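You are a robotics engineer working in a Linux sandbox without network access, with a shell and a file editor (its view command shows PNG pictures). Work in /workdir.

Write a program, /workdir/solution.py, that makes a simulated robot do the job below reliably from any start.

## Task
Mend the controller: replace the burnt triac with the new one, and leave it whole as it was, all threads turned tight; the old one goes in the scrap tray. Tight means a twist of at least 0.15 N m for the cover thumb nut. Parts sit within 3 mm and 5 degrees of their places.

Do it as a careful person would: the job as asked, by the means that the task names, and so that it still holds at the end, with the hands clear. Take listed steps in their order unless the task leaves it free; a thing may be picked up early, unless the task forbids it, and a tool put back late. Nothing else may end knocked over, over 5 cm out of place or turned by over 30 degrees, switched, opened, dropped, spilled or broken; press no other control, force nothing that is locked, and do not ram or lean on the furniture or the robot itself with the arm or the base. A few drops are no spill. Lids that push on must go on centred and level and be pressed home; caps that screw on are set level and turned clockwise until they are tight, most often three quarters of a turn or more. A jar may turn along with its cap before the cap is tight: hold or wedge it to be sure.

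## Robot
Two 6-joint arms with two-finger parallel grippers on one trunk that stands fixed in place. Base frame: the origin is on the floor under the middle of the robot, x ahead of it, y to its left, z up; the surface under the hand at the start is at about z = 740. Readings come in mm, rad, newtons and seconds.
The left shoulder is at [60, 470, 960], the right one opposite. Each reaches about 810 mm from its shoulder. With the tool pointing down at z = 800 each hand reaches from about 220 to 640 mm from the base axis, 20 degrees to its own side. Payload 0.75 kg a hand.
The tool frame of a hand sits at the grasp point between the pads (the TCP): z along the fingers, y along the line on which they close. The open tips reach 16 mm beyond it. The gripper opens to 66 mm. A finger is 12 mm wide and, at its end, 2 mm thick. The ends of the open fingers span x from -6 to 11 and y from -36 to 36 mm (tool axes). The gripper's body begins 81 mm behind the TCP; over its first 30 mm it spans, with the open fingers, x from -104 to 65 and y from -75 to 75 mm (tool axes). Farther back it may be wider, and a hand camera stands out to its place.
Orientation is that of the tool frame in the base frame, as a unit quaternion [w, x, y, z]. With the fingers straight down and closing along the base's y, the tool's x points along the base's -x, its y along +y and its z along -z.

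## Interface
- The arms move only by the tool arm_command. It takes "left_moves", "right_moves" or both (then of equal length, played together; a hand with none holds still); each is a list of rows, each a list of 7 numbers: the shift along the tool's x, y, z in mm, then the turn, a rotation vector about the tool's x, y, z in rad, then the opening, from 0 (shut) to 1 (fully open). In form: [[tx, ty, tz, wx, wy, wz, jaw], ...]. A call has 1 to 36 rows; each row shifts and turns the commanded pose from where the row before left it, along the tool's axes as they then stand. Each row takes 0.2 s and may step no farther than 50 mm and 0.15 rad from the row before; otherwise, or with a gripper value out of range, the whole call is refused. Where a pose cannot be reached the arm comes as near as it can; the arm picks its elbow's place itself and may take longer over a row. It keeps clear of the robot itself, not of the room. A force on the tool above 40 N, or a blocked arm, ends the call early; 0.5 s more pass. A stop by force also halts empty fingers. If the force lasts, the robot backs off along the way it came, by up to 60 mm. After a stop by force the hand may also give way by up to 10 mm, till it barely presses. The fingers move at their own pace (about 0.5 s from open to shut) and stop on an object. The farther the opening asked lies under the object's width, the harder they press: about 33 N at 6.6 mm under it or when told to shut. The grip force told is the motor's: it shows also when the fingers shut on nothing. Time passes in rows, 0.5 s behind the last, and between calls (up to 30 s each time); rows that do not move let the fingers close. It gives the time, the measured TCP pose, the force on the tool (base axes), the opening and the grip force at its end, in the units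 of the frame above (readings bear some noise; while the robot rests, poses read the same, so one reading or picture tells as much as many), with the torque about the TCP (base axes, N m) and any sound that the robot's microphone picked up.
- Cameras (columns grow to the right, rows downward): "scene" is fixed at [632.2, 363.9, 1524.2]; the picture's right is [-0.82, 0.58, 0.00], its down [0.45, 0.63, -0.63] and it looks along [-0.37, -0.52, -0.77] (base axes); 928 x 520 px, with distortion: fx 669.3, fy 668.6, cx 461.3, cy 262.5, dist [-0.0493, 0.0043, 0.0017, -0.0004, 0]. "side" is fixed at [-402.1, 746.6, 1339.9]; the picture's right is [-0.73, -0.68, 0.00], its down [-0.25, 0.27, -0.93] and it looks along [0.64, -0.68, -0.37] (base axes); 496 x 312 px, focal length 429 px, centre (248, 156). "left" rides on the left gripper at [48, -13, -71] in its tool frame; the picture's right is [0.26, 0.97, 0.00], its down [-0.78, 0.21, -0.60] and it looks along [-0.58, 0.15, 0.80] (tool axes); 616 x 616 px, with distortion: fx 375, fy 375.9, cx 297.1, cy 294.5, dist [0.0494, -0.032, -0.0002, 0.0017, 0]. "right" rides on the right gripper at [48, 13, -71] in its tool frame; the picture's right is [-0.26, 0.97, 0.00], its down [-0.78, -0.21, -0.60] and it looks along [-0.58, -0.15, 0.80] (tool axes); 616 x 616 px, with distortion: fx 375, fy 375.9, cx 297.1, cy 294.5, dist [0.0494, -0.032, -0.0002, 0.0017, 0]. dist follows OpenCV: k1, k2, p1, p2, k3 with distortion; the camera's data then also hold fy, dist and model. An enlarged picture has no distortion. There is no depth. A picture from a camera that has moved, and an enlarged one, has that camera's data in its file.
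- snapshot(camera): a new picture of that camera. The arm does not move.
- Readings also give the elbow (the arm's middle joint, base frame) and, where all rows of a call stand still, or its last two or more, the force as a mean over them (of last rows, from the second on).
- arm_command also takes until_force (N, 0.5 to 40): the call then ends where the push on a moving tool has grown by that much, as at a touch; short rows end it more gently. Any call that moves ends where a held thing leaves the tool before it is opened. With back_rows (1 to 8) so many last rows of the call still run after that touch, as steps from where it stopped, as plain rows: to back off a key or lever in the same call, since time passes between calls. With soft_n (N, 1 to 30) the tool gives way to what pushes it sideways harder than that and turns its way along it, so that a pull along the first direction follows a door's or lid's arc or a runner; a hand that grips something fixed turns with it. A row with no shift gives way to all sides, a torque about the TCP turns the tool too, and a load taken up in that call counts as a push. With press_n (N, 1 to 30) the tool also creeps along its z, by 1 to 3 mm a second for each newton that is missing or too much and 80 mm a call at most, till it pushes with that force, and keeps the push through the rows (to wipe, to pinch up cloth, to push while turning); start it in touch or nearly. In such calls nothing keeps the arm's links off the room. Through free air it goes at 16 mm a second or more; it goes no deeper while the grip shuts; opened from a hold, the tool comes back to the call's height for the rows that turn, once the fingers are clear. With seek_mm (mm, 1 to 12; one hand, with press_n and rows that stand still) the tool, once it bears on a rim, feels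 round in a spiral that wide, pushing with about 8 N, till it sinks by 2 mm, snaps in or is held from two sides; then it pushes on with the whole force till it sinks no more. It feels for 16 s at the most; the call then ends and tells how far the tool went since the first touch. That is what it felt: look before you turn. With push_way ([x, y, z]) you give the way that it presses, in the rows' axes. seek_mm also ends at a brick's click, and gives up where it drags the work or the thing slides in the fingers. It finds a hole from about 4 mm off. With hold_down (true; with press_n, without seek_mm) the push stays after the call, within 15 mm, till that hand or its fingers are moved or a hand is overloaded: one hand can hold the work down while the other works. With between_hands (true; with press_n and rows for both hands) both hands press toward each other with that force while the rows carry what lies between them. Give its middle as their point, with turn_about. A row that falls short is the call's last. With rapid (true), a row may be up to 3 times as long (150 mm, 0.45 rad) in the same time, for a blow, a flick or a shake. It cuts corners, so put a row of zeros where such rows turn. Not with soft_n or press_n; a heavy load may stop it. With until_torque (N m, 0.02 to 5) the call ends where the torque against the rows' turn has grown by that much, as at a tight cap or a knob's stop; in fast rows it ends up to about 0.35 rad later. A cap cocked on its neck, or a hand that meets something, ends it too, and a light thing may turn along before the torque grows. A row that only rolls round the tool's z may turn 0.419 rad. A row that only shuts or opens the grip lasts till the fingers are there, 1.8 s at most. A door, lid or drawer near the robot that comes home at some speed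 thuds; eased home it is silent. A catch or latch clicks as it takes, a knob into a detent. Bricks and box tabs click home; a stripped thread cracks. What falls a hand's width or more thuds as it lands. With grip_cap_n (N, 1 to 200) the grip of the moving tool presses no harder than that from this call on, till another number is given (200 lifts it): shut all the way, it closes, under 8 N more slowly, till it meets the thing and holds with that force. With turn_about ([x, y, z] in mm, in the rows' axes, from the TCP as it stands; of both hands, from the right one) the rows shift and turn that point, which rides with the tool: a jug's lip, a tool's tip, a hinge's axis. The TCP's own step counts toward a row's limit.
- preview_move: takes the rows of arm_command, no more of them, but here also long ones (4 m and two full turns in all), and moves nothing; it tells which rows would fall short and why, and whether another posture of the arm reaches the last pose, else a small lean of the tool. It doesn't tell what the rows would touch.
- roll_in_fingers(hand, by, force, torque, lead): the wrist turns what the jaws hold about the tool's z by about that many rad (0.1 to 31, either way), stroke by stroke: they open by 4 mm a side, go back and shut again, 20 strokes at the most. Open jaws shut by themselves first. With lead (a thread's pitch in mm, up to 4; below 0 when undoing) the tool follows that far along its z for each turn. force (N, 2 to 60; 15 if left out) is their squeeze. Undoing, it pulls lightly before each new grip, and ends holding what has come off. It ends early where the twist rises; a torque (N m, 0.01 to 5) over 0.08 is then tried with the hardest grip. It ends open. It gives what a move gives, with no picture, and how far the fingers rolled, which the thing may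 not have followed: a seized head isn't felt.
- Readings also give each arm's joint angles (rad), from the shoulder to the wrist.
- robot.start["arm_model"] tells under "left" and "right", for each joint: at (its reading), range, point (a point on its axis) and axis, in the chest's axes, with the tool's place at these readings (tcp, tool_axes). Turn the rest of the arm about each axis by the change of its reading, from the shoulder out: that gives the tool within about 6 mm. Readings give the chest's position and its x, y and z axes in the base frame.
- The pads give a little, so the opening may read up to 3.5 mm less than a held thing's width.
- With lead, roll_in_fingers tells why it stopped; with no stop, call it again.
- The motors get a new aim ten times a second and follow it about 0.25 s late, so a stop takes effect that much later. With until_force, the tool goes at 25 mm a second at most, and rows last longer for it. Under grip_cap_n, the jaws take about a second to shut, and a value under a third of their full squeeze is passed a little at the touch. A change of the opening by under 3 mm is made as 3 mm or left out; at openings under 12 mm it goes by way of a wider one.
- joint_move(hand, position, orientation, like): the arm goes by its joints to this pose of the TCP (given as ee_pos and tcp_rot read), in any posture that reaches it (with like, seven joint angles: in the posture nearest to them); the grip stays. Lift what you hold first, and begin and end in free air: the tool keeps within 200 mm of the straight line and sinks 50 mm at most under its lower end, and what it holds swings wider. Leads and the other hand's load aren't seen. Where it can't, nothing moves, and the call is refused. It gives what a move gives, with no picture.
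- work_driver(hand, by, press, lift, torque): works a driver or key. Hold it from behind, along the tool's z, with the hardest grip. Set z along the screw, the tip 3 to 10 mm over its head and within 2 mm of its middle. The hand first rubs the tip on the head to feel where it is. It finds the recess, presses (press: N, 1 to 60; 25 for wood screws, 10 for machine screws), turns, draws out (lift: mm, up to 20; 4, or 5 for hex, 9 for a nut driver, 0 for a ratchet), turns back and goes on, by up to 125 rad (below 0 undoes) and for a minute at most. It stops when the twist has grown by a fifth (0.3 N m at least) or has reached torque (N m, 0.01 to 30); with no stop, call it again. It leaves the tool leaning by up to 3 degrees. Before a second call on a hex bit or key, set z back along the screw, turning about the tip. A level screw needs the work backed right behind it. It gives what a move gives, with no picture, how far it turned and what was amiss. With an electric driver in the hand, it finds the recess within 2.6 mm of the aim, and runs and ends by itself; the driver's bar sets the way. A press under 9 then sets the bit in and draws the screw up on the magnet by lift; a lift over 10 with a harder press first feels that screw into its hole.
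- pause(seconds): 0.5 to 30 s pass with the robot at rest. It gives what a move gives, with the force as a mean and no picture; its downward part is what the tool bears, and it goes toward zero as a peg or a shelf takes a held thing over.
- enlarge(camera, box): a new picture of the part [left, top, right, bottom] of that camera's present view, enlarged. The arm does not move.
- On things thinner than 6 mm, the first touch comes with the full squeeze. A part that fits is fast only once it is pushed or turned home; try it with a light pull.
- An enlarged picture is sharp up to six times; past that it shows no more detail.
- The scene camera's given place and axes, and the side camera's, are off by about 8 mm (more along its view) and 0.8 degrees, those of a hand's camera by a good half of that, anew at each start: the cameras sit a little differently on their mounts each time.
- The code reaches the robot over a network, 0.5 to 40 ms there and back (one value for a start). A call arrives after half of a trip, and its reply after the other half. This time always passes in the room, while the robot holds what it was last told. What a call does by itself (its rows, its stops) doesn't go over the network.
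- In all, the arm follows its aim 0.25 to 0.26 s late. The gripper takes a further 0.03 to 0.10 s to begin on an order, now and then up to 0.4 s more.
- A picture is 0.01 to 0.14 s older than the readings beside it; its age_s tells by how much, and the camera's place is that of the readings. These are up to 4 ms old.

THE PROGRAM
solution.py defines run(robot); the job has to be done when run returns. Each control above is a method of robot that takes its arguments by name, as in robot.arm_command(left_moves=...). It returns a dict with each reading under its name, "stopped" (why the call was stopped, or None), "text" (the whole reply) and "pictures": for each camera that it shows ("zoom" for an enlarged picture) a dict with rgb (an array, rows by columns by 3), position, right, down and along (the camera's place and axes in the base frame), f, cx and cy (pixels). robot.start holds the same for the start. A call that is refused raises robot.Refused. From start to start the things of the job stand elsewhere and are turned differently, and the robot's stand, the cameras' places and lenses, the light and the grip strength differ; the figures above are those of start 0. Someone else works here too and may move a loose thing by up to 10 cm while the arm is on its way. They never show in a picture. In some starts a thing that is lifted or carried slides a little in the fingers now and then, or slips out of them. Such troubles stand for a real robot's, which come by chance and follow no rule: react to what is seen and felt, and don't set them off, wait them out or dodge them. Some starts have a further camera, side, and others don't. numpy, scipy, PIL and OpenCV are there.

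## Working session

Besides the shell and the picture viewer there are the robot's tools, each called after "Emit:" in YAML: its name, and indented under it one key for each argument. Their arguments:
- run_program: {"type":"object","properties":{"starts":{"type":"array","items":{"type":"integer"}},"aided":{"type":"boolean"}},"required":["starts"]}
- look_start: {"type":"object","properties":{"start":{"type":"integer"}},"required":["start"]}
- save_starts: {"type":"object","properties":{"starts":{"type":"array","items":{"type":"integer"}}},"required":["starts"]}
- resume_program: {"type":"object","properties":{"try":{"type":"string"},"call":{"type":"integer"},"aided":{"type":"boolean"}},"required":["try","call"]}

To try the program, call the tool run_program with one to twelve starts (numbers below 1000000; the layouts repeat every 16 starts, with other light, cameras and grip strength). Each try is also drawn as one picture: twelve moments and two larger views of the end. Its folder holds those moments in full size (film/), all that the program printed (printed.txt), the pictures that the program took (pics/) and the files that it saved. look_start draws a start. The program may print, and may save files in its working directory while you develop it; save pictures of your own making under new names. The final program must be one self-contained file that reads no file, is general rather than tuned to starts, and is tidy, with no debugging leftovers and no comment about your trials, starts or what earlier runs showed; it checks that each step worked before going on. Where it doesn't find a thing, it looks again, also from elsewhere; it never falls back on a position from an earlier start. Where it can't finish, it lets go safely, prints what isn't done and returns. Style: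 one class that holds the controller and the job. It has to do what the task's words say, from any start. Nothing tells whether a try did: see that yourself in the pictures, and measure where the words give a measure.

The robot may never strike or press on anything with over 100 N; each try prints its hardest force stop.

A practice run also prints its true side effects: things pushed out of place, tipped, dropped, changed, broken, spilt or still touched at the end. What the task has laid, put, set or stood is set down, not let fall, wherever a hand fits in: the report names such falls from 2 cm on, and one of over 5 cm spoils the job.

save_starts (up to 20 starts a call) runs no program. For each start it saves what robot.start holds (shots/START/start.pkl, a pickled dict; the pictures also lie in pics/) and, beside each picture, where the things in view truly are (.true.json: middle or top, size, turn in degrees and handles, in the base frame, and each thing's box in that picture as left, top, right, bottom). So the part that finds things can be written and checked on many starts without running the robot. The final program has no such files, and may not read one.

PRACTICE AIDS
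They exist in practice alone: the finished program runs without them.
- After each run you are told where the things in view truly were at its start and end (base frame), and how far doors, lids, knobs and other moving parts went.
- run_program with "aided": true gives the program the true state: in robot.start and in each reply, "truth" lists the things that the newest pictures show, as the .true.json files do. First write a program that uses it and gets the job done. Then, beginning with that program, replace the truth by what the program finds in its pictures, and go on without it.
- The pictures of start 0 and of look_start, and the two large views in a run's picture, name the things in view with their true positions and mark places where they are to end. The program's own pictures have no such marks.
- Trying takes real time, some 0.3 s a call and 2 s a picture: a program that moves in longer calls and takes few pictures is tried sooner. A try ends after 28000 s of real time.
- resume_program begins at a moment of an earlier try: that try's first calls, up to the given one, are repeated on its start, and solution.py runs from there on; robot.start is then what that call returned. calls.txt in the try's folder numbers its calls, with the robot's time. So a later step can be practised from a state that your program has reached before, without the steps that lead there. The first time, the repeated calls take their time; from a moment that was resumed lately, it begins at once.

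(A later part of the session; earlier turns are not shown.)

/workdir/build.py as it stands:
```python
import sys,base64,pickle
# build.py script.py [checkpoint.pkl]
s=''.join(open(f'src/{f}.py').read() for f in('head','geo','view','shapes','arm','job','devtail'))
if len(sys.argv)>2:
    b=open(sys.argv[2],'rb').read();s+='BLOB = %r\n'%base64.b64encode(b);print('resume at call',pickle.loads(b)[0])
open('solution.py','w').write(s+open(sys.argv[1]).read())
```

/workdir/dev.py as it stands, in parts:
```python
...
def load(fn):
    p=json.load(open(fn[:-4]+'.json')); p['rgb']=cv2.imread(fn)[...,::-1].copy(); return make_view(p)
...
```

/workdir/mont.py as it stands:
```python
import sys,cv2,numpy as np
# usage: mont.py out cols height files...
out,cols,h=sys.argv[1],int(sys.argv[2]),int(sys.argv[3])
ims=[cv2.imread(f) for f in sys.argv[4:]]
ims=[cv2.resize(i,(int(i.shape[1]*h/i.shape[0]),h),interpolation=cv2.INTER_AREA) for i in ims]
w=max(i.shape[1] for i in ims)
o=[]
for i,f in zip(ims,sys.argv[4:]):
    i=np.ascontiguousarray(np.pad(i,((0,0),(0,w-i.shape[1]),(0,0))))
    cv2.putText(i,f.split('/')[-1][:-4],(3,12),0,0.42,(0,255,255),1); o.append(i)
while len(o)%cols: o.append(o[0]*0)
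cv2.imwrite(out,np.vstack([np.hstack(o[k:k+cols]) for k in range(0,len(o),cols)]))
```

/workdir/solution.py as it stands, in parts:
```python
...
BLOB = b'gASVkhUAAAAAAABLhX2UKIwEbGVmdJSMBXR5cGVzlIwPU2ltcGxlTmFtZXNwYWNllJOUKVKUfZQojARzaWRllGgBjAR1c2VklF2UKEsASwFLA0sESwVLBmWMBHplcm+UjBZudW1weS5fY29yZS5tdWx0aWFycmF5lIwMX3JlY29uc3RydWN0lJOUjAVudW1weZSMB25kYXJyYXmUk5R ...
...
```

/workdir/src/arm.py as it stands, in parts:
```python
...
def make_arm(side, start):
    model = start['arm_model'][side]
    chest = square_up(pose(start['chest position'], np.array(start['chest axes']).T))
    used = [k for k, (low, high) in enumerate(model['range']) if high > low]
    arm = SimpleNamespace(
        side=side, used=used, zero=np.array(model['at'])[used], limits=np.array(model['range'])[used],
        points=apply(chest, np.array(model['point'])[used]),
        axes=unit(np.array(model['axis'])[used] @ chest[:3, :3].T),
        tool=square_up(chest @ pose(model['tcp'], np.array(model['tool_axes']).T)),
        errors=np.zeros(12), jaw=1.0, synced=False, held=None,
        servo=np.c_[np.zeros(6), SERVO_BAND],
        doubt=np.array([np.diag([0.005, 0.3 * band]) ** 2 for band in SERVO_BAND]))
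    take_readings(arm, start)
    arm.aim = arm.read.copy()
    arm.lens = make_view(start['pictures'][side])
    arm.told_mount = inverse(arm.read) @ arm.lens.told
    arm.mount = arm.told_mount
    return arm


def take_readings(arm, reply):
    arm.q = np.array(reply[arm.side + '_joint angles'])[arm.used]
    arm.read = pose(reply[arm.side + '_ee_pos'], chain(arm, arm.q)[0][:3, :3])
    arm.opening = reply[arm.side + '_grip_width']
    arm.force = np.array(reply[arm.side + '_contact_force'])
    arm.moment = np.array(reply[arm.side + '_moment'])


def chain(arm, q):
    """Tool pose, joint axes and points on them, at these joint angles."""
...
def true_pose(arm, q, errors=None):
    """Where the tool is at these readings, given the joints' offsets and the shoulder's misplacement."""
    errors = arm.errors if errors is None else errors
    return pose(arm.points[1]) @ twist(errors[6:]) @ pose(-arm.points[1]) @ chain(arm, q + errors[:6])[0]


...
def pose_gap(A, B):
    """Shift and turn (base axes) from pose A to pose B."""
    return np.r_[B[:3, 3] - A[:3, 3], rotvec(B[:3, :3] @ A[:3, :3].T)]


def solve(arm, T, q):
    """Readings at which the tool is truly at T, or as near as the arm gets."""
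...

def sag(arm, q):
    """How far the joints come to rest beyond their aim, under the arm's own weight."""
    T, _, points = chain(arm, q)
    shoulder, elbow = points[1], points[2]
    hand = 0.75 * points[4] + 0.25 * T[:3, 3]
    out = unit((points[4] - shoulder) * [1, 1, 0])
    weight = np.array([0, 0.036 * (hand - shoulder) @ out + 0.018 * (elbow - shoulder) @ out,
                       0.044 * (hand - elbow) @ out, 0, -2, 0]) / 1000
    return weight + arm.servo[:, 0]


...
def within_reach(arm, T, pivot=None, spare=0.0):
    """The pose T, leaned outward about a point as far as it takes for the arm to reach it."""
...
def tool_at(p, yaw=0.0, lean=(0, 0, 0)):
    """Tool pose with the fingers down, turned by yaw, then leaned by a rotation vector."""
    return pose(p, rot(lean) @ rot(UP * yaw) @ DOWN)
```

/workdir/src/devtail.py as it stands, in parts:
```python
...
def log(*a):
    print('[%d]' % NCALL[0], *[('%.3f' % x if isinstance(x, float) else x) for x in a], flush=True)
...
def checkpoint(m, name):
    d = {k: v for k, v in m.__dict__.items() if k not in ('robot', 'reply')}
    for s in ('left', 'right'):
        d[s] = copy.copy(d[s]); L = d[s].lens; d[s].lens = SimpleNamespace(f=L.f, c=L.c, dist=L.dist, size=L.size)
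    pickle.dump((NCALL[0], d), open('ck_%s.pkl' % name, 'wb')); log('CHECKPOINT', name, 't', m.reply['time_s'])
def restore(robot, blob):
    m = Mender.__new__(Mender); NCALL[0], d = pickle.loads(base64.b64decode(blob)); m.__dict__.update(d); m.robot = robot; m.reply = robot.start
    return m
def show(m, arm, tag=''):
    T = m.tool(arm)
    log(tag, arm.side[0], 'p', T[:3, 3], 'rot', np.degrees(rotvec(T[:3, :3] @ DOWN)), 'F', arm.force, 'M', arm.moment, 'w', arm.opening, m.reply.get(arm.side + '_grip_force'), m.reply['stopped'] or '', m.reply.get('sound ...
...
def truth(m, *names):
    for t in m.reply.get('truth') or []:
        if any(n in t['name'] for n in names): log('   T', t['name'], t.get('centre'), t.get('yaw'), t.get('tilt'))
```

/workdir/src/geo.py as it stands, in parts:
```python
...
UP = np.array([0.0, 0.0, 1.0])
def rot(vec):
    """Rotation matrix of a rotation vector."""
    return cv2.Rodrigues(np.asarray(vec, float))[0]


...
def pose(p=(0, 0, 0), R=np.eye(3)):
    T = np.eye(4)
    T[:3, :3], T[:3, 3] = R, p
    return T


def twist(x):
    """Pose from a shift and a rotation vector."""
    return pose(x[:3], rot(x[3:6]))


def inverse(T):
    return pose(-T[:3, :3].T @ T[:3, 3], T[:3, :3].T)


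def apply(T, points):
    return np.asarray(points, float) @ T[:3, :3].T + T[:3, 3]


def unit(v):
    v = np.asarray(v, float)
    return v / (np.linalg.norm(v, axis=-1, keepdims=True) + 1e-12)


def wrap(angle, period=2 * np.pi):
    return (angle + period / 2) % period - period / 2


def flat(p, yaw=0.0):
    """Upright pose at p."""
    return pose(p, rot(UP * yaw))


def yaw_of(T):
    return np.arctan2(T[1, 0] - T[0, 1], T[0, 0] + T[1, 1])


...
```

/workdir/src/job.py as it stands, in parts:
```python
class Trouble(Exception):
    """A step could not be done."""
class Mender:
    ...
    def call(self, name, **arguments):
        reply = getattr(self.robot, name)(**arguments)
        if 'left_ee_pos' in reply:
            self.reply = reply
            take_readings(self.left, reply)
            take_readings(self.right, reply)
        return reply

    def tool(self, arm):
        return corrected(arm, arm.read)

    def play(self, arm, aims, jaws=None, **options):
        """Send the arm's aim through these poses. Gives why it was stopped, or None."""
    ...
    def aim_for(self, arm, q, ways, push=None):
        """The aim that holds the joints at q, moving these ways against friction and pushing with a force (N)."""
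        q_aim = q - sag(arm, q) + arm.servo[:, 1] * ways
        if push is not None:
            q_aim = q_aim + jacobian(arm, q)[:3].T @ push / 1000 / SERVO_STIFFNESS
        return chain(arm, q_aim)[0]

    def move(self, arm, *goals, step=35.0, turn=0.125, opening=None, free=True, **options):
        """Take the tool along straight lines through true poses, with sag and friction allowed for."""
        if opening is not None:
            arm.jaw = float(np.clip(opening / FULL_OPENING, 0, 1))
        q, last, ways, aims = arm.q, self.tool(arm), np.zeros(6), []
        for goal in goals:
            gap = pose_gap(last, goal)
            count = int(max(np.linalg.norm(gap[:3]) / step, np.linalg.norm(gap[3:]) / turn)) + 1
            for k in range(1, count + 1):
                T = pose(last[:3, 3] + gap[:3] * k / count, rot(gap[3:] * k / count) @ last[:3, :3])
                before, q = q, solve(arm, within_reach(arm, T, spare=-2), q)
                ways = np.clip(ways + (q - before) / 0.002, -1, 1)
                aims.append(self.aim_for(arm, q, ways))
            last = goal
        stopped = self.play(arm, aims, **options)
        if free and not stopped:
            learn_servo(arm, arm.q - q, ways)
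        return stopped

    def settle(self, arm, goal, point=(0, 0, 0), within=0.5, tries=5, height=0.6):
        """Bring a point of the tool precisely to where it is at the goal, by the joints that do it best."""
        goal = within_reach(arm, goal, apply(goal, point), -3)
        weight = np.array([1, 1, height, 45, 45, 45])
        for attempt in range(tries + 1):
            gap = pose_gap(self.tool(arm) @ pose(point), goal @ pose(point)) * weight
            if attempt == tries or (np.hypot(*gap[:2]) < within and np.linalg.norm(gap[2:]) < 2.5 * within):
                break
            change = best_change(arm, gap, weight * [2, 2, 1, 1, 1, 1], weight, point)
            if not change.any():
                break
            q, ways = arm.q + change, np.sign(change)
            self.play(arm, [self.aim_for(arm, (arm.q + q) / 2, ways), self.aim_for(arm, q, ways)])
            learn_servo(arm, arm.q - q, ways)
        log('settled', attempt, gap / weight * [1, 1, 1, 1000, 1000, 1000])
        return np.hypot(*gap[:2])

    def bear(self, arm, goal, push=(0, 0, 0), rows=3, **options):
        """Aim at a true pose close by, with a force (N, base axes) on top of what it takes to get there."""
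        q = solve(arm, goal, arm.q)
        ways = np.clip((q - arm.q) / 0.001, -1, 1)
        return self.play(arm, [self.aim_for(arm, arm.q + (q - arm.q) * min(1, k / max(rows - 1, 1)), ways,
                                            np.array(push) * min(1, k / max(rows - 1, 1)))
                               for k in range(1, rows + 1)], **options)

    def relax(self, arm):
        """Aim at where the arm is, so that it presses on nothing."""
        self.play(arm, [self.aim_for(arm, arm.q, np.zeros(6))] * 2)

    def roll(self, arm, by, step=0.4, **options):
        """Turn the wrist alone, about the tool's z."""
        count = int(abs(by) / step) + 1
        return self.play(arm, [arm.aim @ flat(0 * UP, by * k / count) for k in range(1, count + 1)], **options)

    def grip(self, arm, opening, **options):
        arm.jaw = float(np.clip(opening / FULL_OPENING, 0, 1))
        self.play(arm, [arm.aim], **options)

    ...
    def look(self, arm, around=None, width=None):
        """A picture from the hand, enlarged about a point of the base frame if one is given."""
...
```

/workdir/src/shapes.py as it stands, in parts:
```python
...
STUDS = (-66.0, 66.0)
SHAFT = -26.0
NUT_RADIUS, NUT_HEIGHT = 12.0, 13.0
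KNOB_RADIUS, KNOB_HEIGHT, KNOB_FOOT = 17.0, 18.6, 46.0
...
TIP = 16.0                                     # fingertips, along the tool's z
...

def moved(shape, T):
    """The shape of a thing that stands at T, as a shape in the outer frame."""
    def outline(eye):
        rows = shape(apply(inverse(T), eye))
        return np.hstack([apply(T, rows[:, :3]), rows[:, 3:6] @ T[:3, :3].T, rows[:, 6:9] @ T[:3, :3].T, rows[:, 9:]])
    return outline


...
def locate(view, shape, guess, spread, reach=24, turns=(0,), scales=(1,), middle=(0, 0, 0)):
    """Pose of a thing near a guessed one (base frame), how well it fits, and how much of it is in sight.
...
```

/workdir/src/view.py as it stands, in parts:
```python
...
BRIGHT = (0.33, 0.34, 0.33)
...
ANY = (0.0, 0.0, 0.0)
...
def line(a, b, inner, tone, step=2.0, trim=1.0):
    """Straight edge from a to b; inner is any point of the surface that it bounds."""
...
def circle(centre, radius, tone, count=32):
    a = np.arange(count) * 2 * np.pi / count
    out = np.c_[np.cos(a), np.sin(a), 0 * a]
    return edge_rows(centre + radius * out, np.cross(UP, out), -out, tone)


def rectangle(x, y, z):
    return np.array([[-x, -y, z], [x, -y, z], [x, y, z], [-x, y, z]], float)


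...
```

View /workdir/view/a.png

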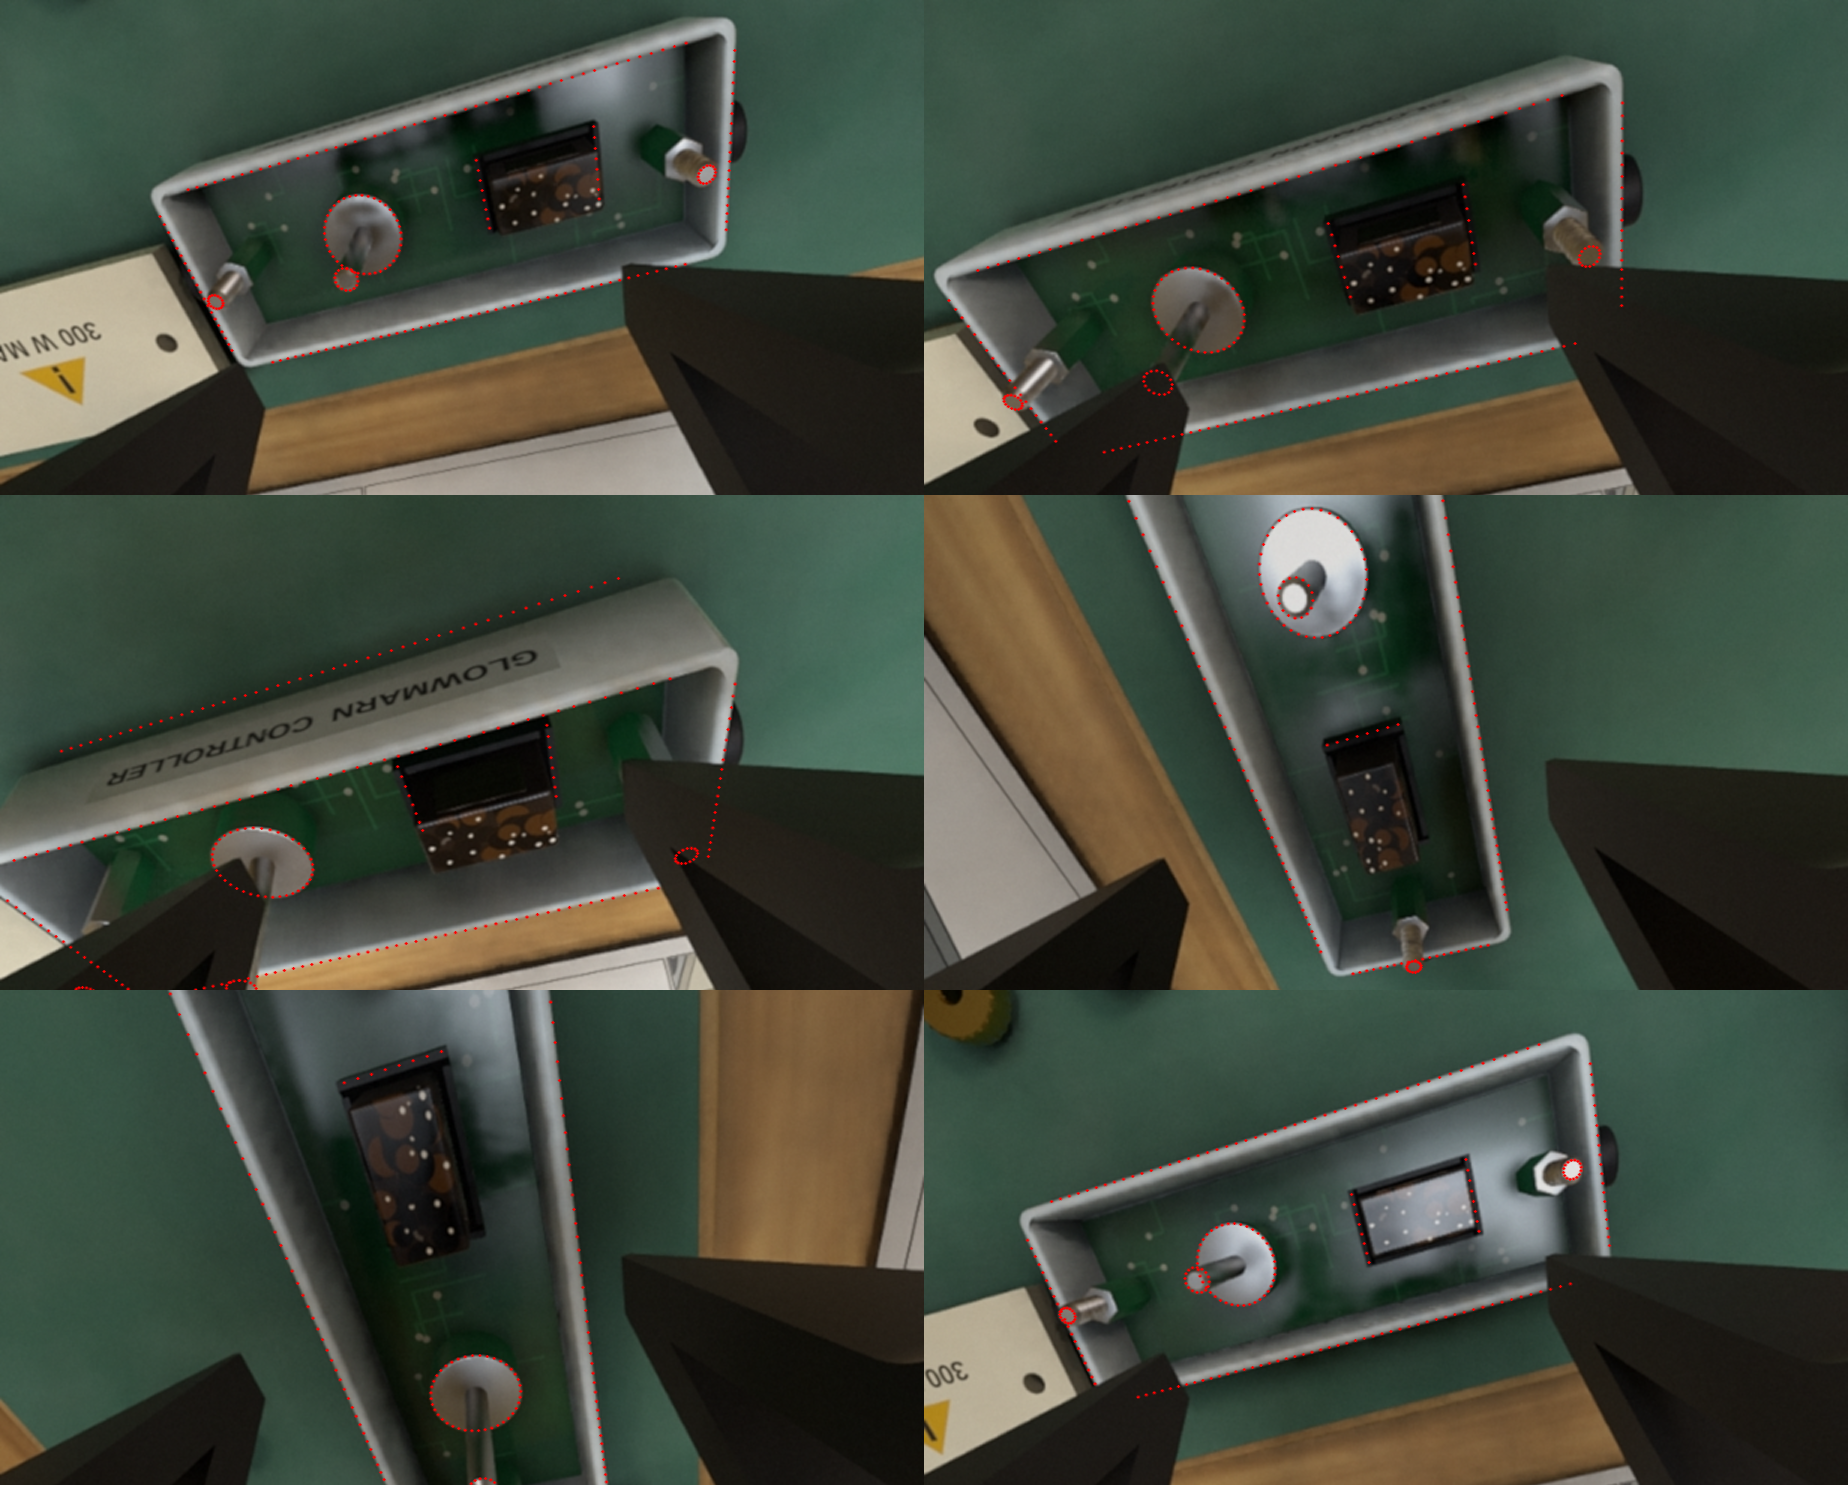

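```bash
cd /workdir && python3 - <<'E'
s=open('src/shapes.py').read()
s=s.replace('''def moved(shape''','''def housing_outline(eye):
    """The open housing: the skyline of its rim, the pot, the studs' ends and the socket's ends."""
    parts = [circle([0, SHAFT, 24.0], 11.85, BRIGHT, 40), circle([0, SHAFT, SHAFT_TOP], 2.95, ANY, 12)]
    parts += [circle([0, y, STUD_TOP], 2.0, ANY, 10) for y in STUDS]
    rim = rectangle(27.55, 76.5, RIM_TOP - 1.5)
    for a, b in zip(rim, np.roll(rim, -1, 0)):
        up = unit(np.cross(b - a, eye - a))
        up *= 1.5 * np.sign(up[2])
        parts.append(line(a + up, b + up, a, BRIGHT, 2, 4))
    return np.vstack(parts)


def moved(shape''')
s=s.replace('''SHAFT = -26.0
''','''STUD_TOP = 51.8
SHAFT, SHAFT_TOP = -26.0, 60.0
RIM_TOP = 35.5
SOCKET, SOCKET_TOP, SEAT = 30.0, 14.0, 9.5
''')
open('src/shapes.py','w').write(s)
E
cat > e12.py <<'E'
def run(robot):
    m = restore(robot, BLOB)
    a, b = m.right, m.left
    def at(p, yaw, lean=(0,0,0)): return m.box @ tool_at(p, yaw, lean) @ pose([-3.6, 0, -TIP])
    def see(arm):
        f = locate(m.look(arm), housing_outline, m.box, [3,3,3,.01,.01,.02]); log('box', f.fit, f.seen, pose_gap(m.box, f.pose))
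        m.box = flat(apply(f.pose,[0,15,30]), yaw_of(f.pose)) @ pose([0,-15,-30])
    def right_at(z): return at([0,-10,z], -np.pi/2, (0.56,0,0))
    def left_at(z): return at([0,SOCKET,z], np.pi/2, (-0.6,0,0))
    m.move(a, right_at(110), opening=66); m.move(a, right_at(70)); see(a)
    m.settle(a, right_at(45)); m.move(a, right_at(22), step=8); m.settle(a, right_at(22)); m.relax(a)
    m.grip(a, 0); show(m, a, 'hold'); m.bear(a, pose([0,0,-1]) @ m.tool(a), (0,0,-20), 5); show(m, a, 'hold')
    m.move(b, left_at(130), opening=28); m.move(b, left_at(60)); log(m.reply['stopped'], m.reply['text'][:100]); see(b)
    m.move(b, left_at(40)); m.settle(b, left_at(40)); m.move(b, left_at(23), step=6); m.settle(b, left_at(23)); m.relax(b); m.look(b)
    m.call('snapshot', camera='scene'); m.call('snapshot', camera='side')
    m.grip(b, 0); show(m, b, 'grip')
    checkpoint(m, 'pull')
    T = m.tool(b)
    for F in (0, 3, 6, 9, 12, 15, 18, 22):
        m.bear(b, pose([0,0,1]) @ T, (0,0,F)); show(m, b, 'pull %d' % F)
        if m.tool(b)[2,3] > T[2,3] + 4: break
    show(m, a); m.look(b); truth(m, 'burnt', 'hous')
    m.move(b, pose([0,0,50]) @ T, step=8); m.look(b); m.look(a); m.look(a, (m.tool(b) @ pose([0,0,TIP]))[:3,3], 60)
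    m.move(b, pose([0,80,70]) @ T)
    m.relax(a); m.grip(a, 66); m.move(a, right_at(80))
    checkpoint(m, 'out')
    for p, yaw, lean in (([0,20,70],-np.pi/2,(0.5,0,0)), ([0,0,60],-np.pi/2,(0.1,0,0)), ([20,20,70],0,(0,0,0))):
        m.move(a, at(p, yaw, lean)); m.look(a); m.look(a, apply(m.box, [0,30,12]), 60)
E
python3 build.py e12.py runs/016_start0/ck_open.pkl
```

```text
resume at call 222
```

Emit:
resume_program:
  try: "016_start0"
  call: 222
  aided: true

```text
start 0: the program ran to its end; ended at 354 s after 58 calls; force stops 0; side effects: mend box was pushed out of place; mend burnt is still touched; picture: runs/017_start0/film.png
truly, at the start (base frame, mm): cream cover middle [444.0, -97.0, 790.0], turned -90.0 degrees; triac middle [312.0, 59.0, 759.0], turned 140.0 degrees; cover thumb nut middle [444.0, -31.0, 801.0], turned -90.0 degrees; cover thumb nut middle [444.0, -163.0, 801.0], turned -90.0 degrees; black controller knob middle [444.0, -123.0, 807.0], turned -90.0 degrees; scrap tray top [412.0, 108.0, 755.0], turned -8.0 degrees; scrap tray middle [412.0, 108.0, 760.0], turned -8.0 degrees; controller housing middle [444.0, -97.0, 781.0], turned -90.0 degrees; green project board middle [399.0, -97.0, 751.0], turned -90.0 degrees; controller leaflet middle [648.0, -118.0, 873.0], turned -90.0 degrees
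truly, at the end (base frame, mm): cream cover middle [457.0, -268.0, 768.0], turned -91.0 degrees; triac middle [312.0, 59.0, 759.0], turned 140.0 degrees; cover thumb nut middle [350.0, -129.0, 757.0], turned 176.0 degrees; cover thumb nut middle [351.0, -177.0, 757.0], turned 119.0 degrees; black controller knob middle [351.0, -237.0, 760.0], turned -90.0 degrees; burnt triac middle [425.0, 16.0, 773.0], turned -90.0 degrees; scrap tray top [412.0, 114.0, 755.0], turned -5.0 degrees; controller housing middle [425.0, -14.0, 782.0], turned -90.0 degrees; scrap tray middle [412.0, 114.0, 760.0], turned -5.0 degrees; green project board middle [399.0, -96.0, 751.0], turned -90.0 degrees; controller leaflet middle [648.0, -118.0, 873.0], turned -90.0 degrees; blue t-shirt middle [603.0, 434.0, 786.0], its own corners (two of the hem, then the upper outer ends) [[561.0, 336.0, 742.0], [579.0, 368.0, 741.0], [642.0, 337.0, 770.0], [629.0, 338.0, 744.0]], the middle of its top edge [624.0, 493.0, 819.0], 12% lying open
[225] box 0.951 0.960 [ 2.92 -1.25 -1.3  -0.01 -0.01 -0.01]
[230] settled 5 [  6.29  11.08 -52.09 -40.72 332.97 489.81]
[236] settled 5 [ 31.93 121.27 -85.33 297.67 613.65 991.94]
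[238] hold r p [ 330.95 -214.84  958.52] rot [-63.12  61.65 154.85] F [-1.  -2.3 -0.7] M [0.04 0.   0.02] w 0.000 25.200  
[239] hold r p [ 287.38 -147.19 1005.24] rot [-48.8   62.66 123.58] F [-0.9 -4.5  0.1] M [0.02 0.   0.01] w 0.000 25.200  
[241] None time_s: 324.1
left_ee_pos: [447.3, -57.4, 822.3]
left_tcp_rot: [0.214, 0.678, -0.673, 0.206]
left_co
[242] box 0.975 0.579 [-4.85  0.7  -3.06  0.01 -0.    0.  ]
[245] settled 2 [  0.12  -0.39   0.05 -10.74   1.17   5.06]
[251] settled 5 [-1.    0.85 -3.54  1.89 -0.25  0.94]
[256] grip l p [445.74 -60.95 786.18] rot [-26.55  27.21  86.32] F [ 0.2 -1.   1.1] M [ 0.12  0.23 -0.05] w 14.800 32.700  
[256] CHECKPOINT pull t 334.600
[257] pull 0 l p [445.72 -60.96 786.19] rot [-26.43  27.2   86.36] F [ 3.4 -4.3 -1.2] M [ 0.04  0.14 -0.06] w 14.800 32.900  
[258] pull 3 l p [445.71 -60.9  786.09] rot [-26.89  27.41  86.38] F [ 6.2 -4.6 -2.3] M [ 0.32  0.18 -0.09] w 14.800 32.600  
[259] pull 6 l p [445.62 -60.25 787.39] rot [-26.1   27.02  86.33] F [-4.6  3.3 -4.5] M [ 0.08 -0.05 -0.02] w 14.800 33.100  
[260] pull 9 l p [445.41 -61.26 787.69] rot [-26.44  27.47  86.54] F [ 3.8 -4.4 -7.2] M [ 0.28 -0.01  0.06] w 14.800 33.000  
[261] pull 12 l p [447.01 -61.57 787.19] rot [-27.15  27.01  86.31] F [ 5.3 -5.2 -8.2] M [ 0.28  0.06 -0.03] w 14.800 33.300  
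[262] pull 15 l p [449.29 -65.7  797.  ] rot [-27.71  27.63  86.27] F [-1.2  1.3 -7. ] M [ 0.28 -0.07  0.  ] w 14.800 32.800  
[262]  r p [ 286.98 -145.7  1004.95] rot [-48.85  62.43 123.57] F [-0.7 -1.8 -0.5] M [-0.02  0.01  0.07] w 0.000 25.800  
[263]    T burnt triac [444.0, -73.0, 783.0] -90.000 1
[263]    T controller housing [444.0, -103.0, 792.0] -90.000 1
[271] CHECKPOINT out t 350.900
```

```bash
cd /workdir && python3 - <<'E'
s=open('src/job.py').read()
old=s[s.index("        for goal in goals:\n            gap = pose_gap(last, goal)"):s.index("        stopped = self.play(arm, aims, **options)")]
new='''        for goal in goals:
            roll = posture(arm, goal)[5] - q[5]
            gap = pose_gap(last, goal @ flat(0 * UP, -roll))
            whole_turn = np.linalg.norm(gap[3:] + roll * last[:3, 2])
            count = int(max(np.linalg.norm(gap[:3]) / step, whole_turn / turn)) + 1
            for share in np.arange(1, count + 1) / count:
                T = pose(last[:3, 3] + gap[:3] * share, rot(gap[3:] * share) @ last[:3, :3] @ rot(UP * roll * share))
                before, q = q, solve(arm, within_reach(arm, T, spare=-2), q)
                ways = np.clip(ways + (q - before) / 0.002, -1, 1)
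                aims.append(self.aim_for(arm, q, ways))
            last = goal
'''
s=s.replace(old,new)
s=s.replace('''            if attempt == tries or (np.hypot''','''            if np.linalg.norm(gap) > 15:
                raise Trouble('the %s hand does not get to where it is sent' % arm.side)
            if attempt == tries or (np.hypot''')
open('src/job.py','w').write(s)
s=open('src/arm.py').read()
s=s.replace('''def sag(arm, q):''','''def posture(arm, T):
    """Readings for a true pose, with the elbow up and the wrist not flipped."""
    out = T[:2, 3] - 200 * T[:2, 2] - arm.points[1][:2]
    home = apply(inverse(pose(arm.points[1])), arm.points[4])
    q = np.array([arm.zero[0], 0.5, 1.3, 0, 1.2, 0])
    q[0] += arm.axes[0][2] * wrap(np.arctan2(out[1], out[0]) - np.arctan2(home[1], home[0]))
    for _ in range(2):
        q[5] = wrap(q[5] + yaw_of(inverse(true_pose(arm, q)) @ T))
        q = solve(arm, within_reach(arm, T), q)
    return q


def sag(arm, q):''')
open('src/arm.py','w').write(s)
E
python3 - <<'E'
import sys; sys.path.insert(0,'/workdir')
from dev import *
st=pickle.load(open('/workdir/shots/0/start.pkl','rb'))
for side in('left','right'):
  a=make_arm(side,st);s=1 if side=='left' else -1
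  for yaw in(-2.5,-1.57,0,1.57,2.5):
    T=tool_at([400,-65,790],yaw,(-0.6*s,0,0));t=time.time();q=posture(a,T);print(side,yaw,q,pose_gap(true_pose(a,q),T),round(time.time()-t,3))
E
cd /workdir && python3 build.py e12.py runs/016_start0/ck_open.pkl
```

```text
left -2.5 [0.92 0.83 1.51 1.81 0.28 3.02] [ 4.57 -4.67  3.92  0.27  0.24 -0.09] 0.01
left -1.57 [ 0.89  0.93  1.12  0.59  0.69 -1.06] [-0.  0. -0. -0.  0. -0.] 0.006
left 0 [0.89 0.93 1.12 0.59 0.69 0.51] [ 0. -0.  0.  0.  0.  0.] 0.004
left 1.57 [ 1.02  0.81  1.47 -0.53  0.07 -3.02] [ 5.84 -1.73  2.84  0.1   0.33 -0.25] 0.009
left 2.5 [0.89 0.93 1.12 0.59 0.69 3.01] [ 0. -0.  0.  0.  0.  0.] 0.003
right -2.5 [ 0.83  0.63  1.64  0.28  0.5  -3.02] [ 1.58 -3.46 -1.36  0.21  0.08  0.18] 0.007
right -1.57 [0.71 0.66 1.67 0.89 0.58 1.57] [ 0.  0.  0. -0.  0. -0.] 0.004
right 0 [0.71 0.66 1.67 0.89 0.58 0.01] [ 0.  0.  0. -0.  0. -0.] 0.003
right 1.57 [ 0.71  0.66  1.67  0.89  0.58 -1.56] [ 0.  0.  0. -0.  0. -0.] 0.004
right 2.5 [ 0.71  0.66  1.67  0.89  0.58 -2.49] [ 0.  0.  0. -0.  0. -0.] 0.006
resume at call 222
```

Emit:
resume_program:
  try: "016_start0"
  call: 222
  aided: true

```text
start 0: the program crashed; ended at 300 s after 3 calls; force stops 0; side effects: none; picture: runs/018_start0/film.png
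truly, at the start (base frame, mm): cream cover middle [444.0, -97.0, 790.0], turned -90.0 degrees; triac middle [312.0, 59.0, 759.0], turned 140.0 degrees; cover thumb nut middle [444.0, -31.0, 801.0], turned -90.0 degrees; cover thumb nut middle [444.0, -163.0, 801.0], turned -90.0 degrees; black controller knob middle [444.0, -123.0, 807.0], turned -90.0 degrees; scrap tray top [412.0, 108.0, 755.0], turned -8.0 degrees; scrap tray middle [412.0, 108.0, 760.0], turned -8.0 degrees; controller housing middle [444.0, -97.0, 781.0], turned -90.0 degrees; green project board middle [399.0, -97.0, 751.0], turned -90.0 degrees; controller leaflet middle [648.0, -118.0, 873.0], turned -90.0 degrees
truly, at the end (base frame, mm): cream cover middle [457.0, -269.0, 768.0], turned -91.0 degrees; triac middle [312.0, 59.0, 759.0], turned 140.0 degrees; cover thumb nut middle [350.0, -129.0, 757.0], turned 176.0 degrees; cover thumb nut middle [351.0, -177.0, 757.0], turned 119.0 degrees; black controller knob middle [351.0, -237.0, 760.0], turned -90.0 degrees; burnt triac middle [441.0, -68.0, 772.0], turned -90.0 degrees; scrap tray top [412.0, 108.0, 755.0], turned -8.0 degrees; controller housing middle [441.0, -98.0, 781.0], turned -90.0 degrees; green project board middle [399.0, -97.0, 751.0], turned -90.0 degrees; controller leaflet middle [648.0, -118.0, 873.0], turned -90.0 degrees; scrap tray middle [412.0, 108.0, 760.0], turned -8.0 degrees; blue t-shirt middle [603.0, 434.0, 786.0], its own corners (two of the hem, then the upper outer ends) [[561.0, 336.0, 742.0], [579.0, 368.0, 741.0], [642.0, 337.0, 770.0], [629.0, 338.0, 744.0]], the middle of its top edge [624.0, 493.0, 819.0], 12% lying open
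[225] box 0.974 0.838 [ 1.28  1.1  -2.42  0.   -0.01 -0.  ]
Traceback (most recent call last):
  File "solution.py", line 934, in run
    m.settle(a, right_at(45)); m.move(a, right_at(22), step=8); m.settle(a, right_at(22)); m.relax(a)
    ~~~~~~~~^^^^^^^^^^^^^^^^^
  File "solution.py", line 704, in settle
    raise Trouble('the %s hand does not get to where it is sent' % arm.side)
<run_path>.Trouble: the right hand does not get to where it is sent
```

```bash
cd /workdir && python3 - <<'E'
s=open('src/arm.py').read()
old=s[s.index("def posture("):s.index("def sag(arm")]
new='''def posture(arm, T):
    """Rough readings for a pose, with the elbow up and the wrist not flipped."""
    T = within_reach(arm, T)
    wrist = apply(T @ inverse(arm.tool), arm.points[4])
    q = np.array([arm.zero[0], 0.5, 1.3, 0, 1.2, 0])
    for _ in range(12):
        _, axes, points = chain(arm, q)
        J = np.cross(axes[:3], points[4] - points[:3]).T
        q[:3] += np.clip(np.linalg.solve(J.T @ J + 500 * np.eye(3), J.T @ (wrist - points[4])), -0.4, 0.4)
    tool, axes, points = chain(arm, q)
    forearm = axes[3] * np.sign(axes[3] @ (points[4] - points[2]))
    bend, wanted = np.cross(forearm, tool[:3, 2]), np.cross(forearm, T[:3, 2])
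    q[3] = np.arctan2(np.cross(bend, wanted) @ axes[3], bend @ wanted)
    q[4] = np.arccos(np.clip(forearm @ T[:3, 2], -1, 1))
    q[5] = arm.spin * yaw_of(inverse(chain(arm, q)[0]) @ T)
    return q


'''
s=s.replace(old,new).replace('''    take_readings(arm, start)
''','''    arm.spin = np.sign(arm.axes[5] @ arm.tool[:3, 2])
    take_readings(arm, start)
''')
open('src/arm.py','w').write(s)
s=open('src/job.py').read()
s=s.replace("roll = posture(arm, goal)[5] - q[5]","roll = arm.spin * (posture(arm, goal)[5] - q[5])")
s=s.replace('''        weight = np.array([1, 1, height, 45, 45, 45])
''','''        weight = np.array([1, 1, height, 45, 45, 45])
        if np.linalg.norm(pose_gap(self.tool(arm), goal) * weight) > 5:
            self.move(arm, goal, step=12)
''')
open('src/job.py','w').write(s)
s=open('src/devtail.py').read()
s=s.replace("m.reply = robot.start\n","m.reply = robot.start\n    for a in (m.left, m.right): a.spin = np.sign(a.axes[5] @ a.tool[:3, 2])\n")
open('src/devtail.py','w').write(s)
E
python3 - <<'E'
import sys; sys.path.insert(0,'/workdir')
from dev import *
st=pickle.load(open('/workdir/shots/0/start.pkl','rb'))
for side in('left','right'):
  a=make_arm(side,st);s=1 if side=='left' else -1
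  for yaw in(-2.5,-1.57,1.57,2.5):
    T=tool_at([400,-65,790],yaw,(-0.6*s,0,0));t=time.time();q=posture(a,T);print(side,yaw,q,pose_gap(true_pose(a,q),T),round(time.time()-t,3))
E
cd /workdir && python3 build.py e12.py runs/016_start0/ck_open.pkl
```

```text
left -2.5 [ 0.89  0.93  1.12  0.59  0.69 -1.99] [-0.02  0.12 -0.07  0.   -0.    0.  ] 0.003
left -1.57 [ 0.89  0.93  1.12  0.59  0.69 -1.06] [-0.13  0.11 -0.07  0.    0.   -0.  ] 0.002
left 1.57 [0.89 0.93 1.12 0.59 0.69 2.08] [-0.   -0.06  0.05 -0.   -0.    0.  ] 0.002
left 2.5 [0.89 0.93 1.12 0.59 0.69 3.01] [ 0.06  0.01 -0.   -0.   -0.    0.  ] 0.002
right -2.5 [0.71 0.66 1.67 0.89 0.58 2.5 ] [ 0.14  0.14  0.09  0.   -0.   -0.  ] 0.002
right -1.57 [0.71 0.66 1.67 0.89 0.58 1.57] [-0.    0.18  0.12  0.    0.    0.  ] 0.002
right 1.57 [ 0.71  0.66  1.67  0.89  0.58 -1.56] [ 0.05 -0.1  -0.07 -0.    0.    0.  ] 0.002
right 2.5 [ 0.71  0.66  1.67  0.89  0.58 -2.49] [ 0.17 -0.03 -0.02 -0.   -0.   -0.  ] 0.002
resume at call 222
```

Emit:
resume_program:
  try: "016_start0"
  call: 222
  aided: true

```text
start 0: the program ran to its end; ended at 345 s after 55 calls; force stops 0; side effects: mend burnt is still touched; picture: runs/019_start0/film.png
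truly, at the start (base frame, mm): cream cover middle [444.0, -97.0, 790.0], turned -90.0 degrees; triac middle [312.0, 59.0, 759.0], turned 140.0 degrees; cover thumb nut middle [444.0, -31.0, 801.0], turned -90.0 degrees; cover thumb nut middle [444.0, -163.0, 801.0], turned -90.0 degrees; black controller knob middle [444.0, -123.0, 807.0], turned -90.0 degrees; scrap tray top [412.0, 108.0, 755.0], turned -8.0 degrees; scrap tray middle [412.0, 108.0, 760.0], turned -8.0 degrees; controller housing middle [444.0, -97.0, 781.0], turned -90.0 degrees; green project board middle [399.0, -97.0, 751.0], turned -90.0 degrees; controller leaflet middle [648.0, -118.0, 873.0], turned -90.0 degrees
truly, at the end (base frame, mm): cream cover middle [458.0, -268.0, 768.0], turned -91.0 degrees; triac middle [312.0, 59.0, 759.0], turned 140.0 degrees; cover thumb nut middle [350.0, -129.0, 757.0], turned 176.0 degrees; cover thumb nut middle [351.0, -177.0, 757.0], turned 119.0 degrees; black controller knob middle [352.0, -237.0, 760.0], turned -90.0 degrees; burnt triac middle [441.0, 13.0, 839.0], turned -91.0 degrees; scrap tray top [412.0, 108.0, 755.0], turned -8.0 degrees; controller housing middle [441.0, -97.0, 781.0], turned -90.0 degrees; green project board middle [399.0, -96.0, 751.0], turned -90.0 degrees; scrap tray middle [412.0, 108.0, 760.0], turned -8.0 degrees; controller leaflet middle [648.0, -118.0, 873.0], turned -90.0 degrees; blue t-shirt middle [603.0, 434.0, 786.0], its own corners (two of the hem, then the upper outer ends) [[561.0, 336.0, 742.0], [579.0, 368.0, 741.0], [642.0, 337.0, 770.0], [629.0, 338.0, 744.0]], the middle of its top edge [624.0, 493.0, 819.0], 12% lying open
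[225] box 0.979 0.838 [ 1.13  0.91 -2.7   0.   -0.01 -0.  ]
[231] settled 5 [-0.65  0.45  0.09  8.1   5.3  -3.91]
[235] settled 3 [ 0.02  0.33  0.95  5.29 -0.18 -0.88]
[237] hold r p [ 447.56 -122.99  783.01] rot [ 25.13  24.82 -87.82] F [1.2 0.1 0.5] M [0.03 0.11 0.02] w 57.600 32.900  
[238] hold r p [ 447.74 -123.19  782.79] rot [ 25.18  24.89 -87.79] F [-5.9 -3.8 23.7] M [ 0.17 -0.2  -0.32] w 57.600 32.600  
[240] None time_s: 317.6
left_ee_pos: [444.4, -54.6, 820.7]
left_tcp_rot: [0.213, 0.678, -0.672, 0.206]
left_co
[241] box 0.968 0.554 [-2.   -0.53 -0.65  0.   -0.   -0.  ]
[245] settled 3 [ 0.02  0.22 -1.33  5.1  -4.97  1.35]
[251] settled 5 [-0.32  0.87 -2.22 -2.51 -0.61  9.72]
[256] grip l p [446.22 -60.56 786.19] rot [-26.51  27.02  86.  ] F [0.6 0.4 0.3] M [ 0.03 -0.01  0.03] w 14.800 33.400  
[256] CHECKPOINT pull t 329.100
[257] pull 0 l p [446.24 -60.55 786.18] rot [-26.63  27.02  85.96] F [ 4.4 -5.7 -2.7] M [-0.05 -0.03  0.03] w 14.800 32.500  
[258] pull 3 l p [446.24 -60.45 786.29] rot [-26.48  26.91  86.07] F [ 6.8 -7.5 -7.8] M [ 0.01 -0.05  0.  ] w 14.800 33.200  
[259] pull 6 l p [447.09 -61.54 792.29] rot [-26.86  27.64  86.14] F [ 2.6 -2.6 -3. ] M [0.01 0.01 0.01] w 14.800 32.900  
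[259]  r p [ 448.06 -122.99  782.62] rot [ 25.16  24.76 -87.6 ] F [-3.4 -1.9 24.5] M [ 0.18  0.22 -0.08] w 57.600 32.600  
[260]    T burnt triac [441.0, -69.0, 778.0] -90.000 1
[260]    T controller housing [441.0, -97.0, 781.0] -90.000 0
[268] CHECKPOINT out t 339.100
```

```bash
cd /workdir && python3 mont.py view/a.png 4 480 $(ls runs/019_start0/pics/*.png | tail -12)
```

```text
(no output)
```

View /workdir/view/a.png

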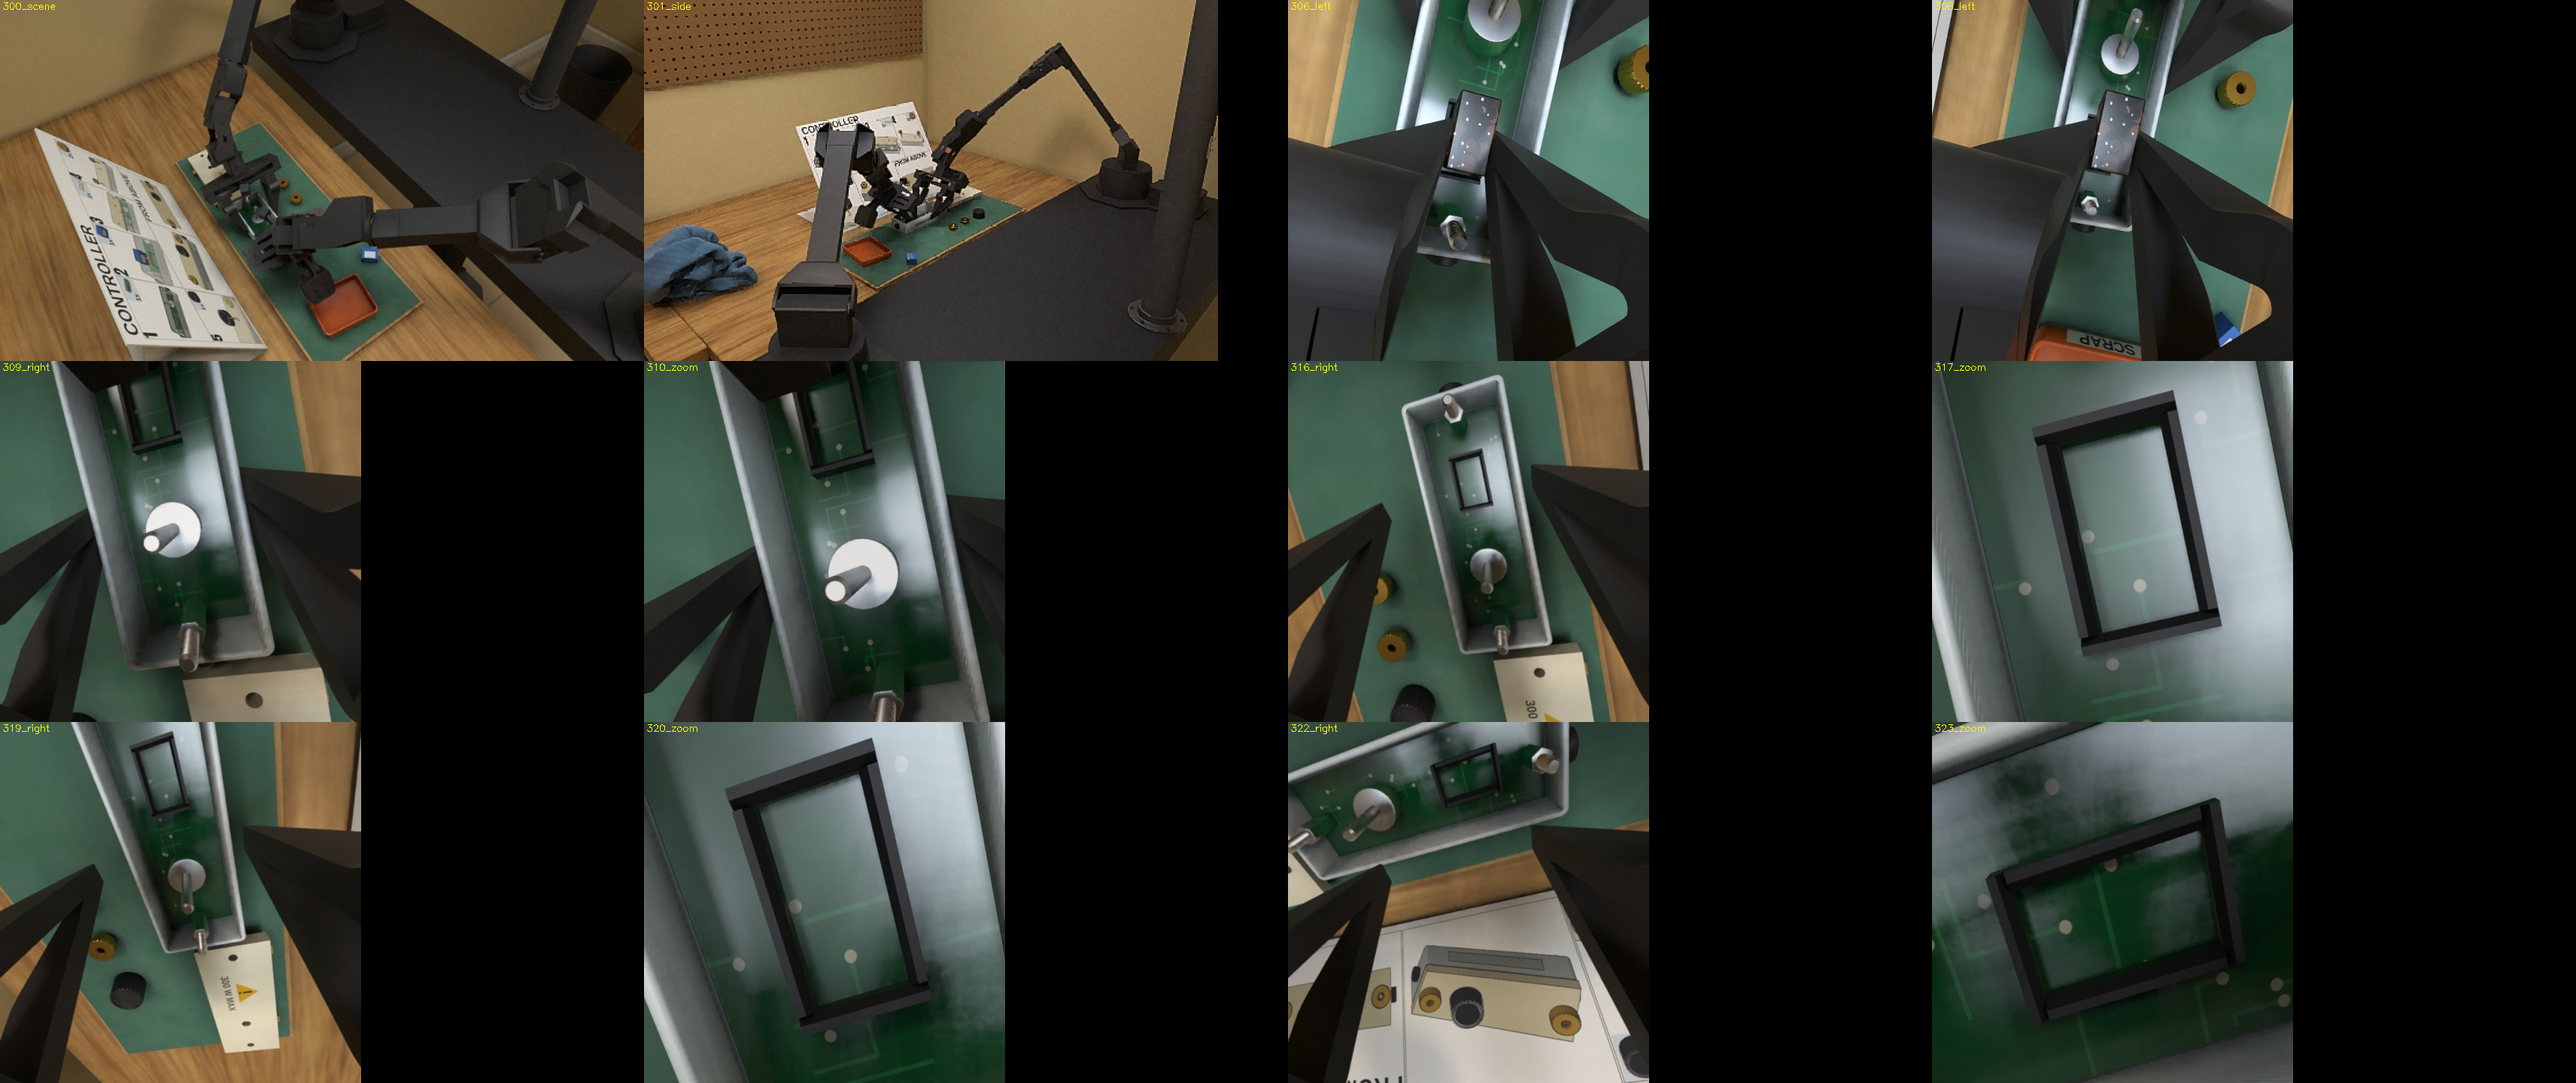

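```bash
cd /workdir
cat > e13.py <<'E'
def run(robot):
    m = restore(robot, BLOB)
    a, b = m.right, m.left
    m.move(a, tool_at([400,-260,920]))
    def at(p, yaw, lean=(0,0,0)): return tool_at(p, yaw, lean) @ pose([-3.6, 0, -TIP])
    z = m.level
    R = m.tool(b)[:3,:3]
    def tip(p): return pose(p, R) @ pose([-3.6, 0, -TIP])
    m.move(b, tip([417,105,z+80])); m.look(b)
    m.move(b, tip([417,105,z+28]), step=15); m.settle(b, tip([417,105,z+26]), within=1.5)
    m.bear(b, tip([417,105,z+18]), (0,0,-2)); show(m, b, 'set'); m.relax(b); m.grip(b, 35)
    m.move(b, tip([417,105,z+110])); m.look(b)
    checkpoint(m, 'scrapped')
    c = np.array([317, 56, z + 8])
    for h, yaw, lean in ((120, 0, 0), (50, 0.87, 0), (40, 0.87+np.pi/2, 0), (40, 0.87-np.pi/2, 0), (40, 0.87-np.pi, 0), (40, 0.87, -0.4), (40, 0.87-np.pi, -0.4), (40, 0.87, 0.6)):
        T = tool_at(c, yaw) @ twist([0,0,0,0,lean,0]) @ pose([0,0,-h])
        m.move(b, T, opening=66); m.look(b); m.look(b, c, 60)
E
python3 build.py e13.py runs/019_start0/ck_out.pkl
```

```text
resume at call 268
```

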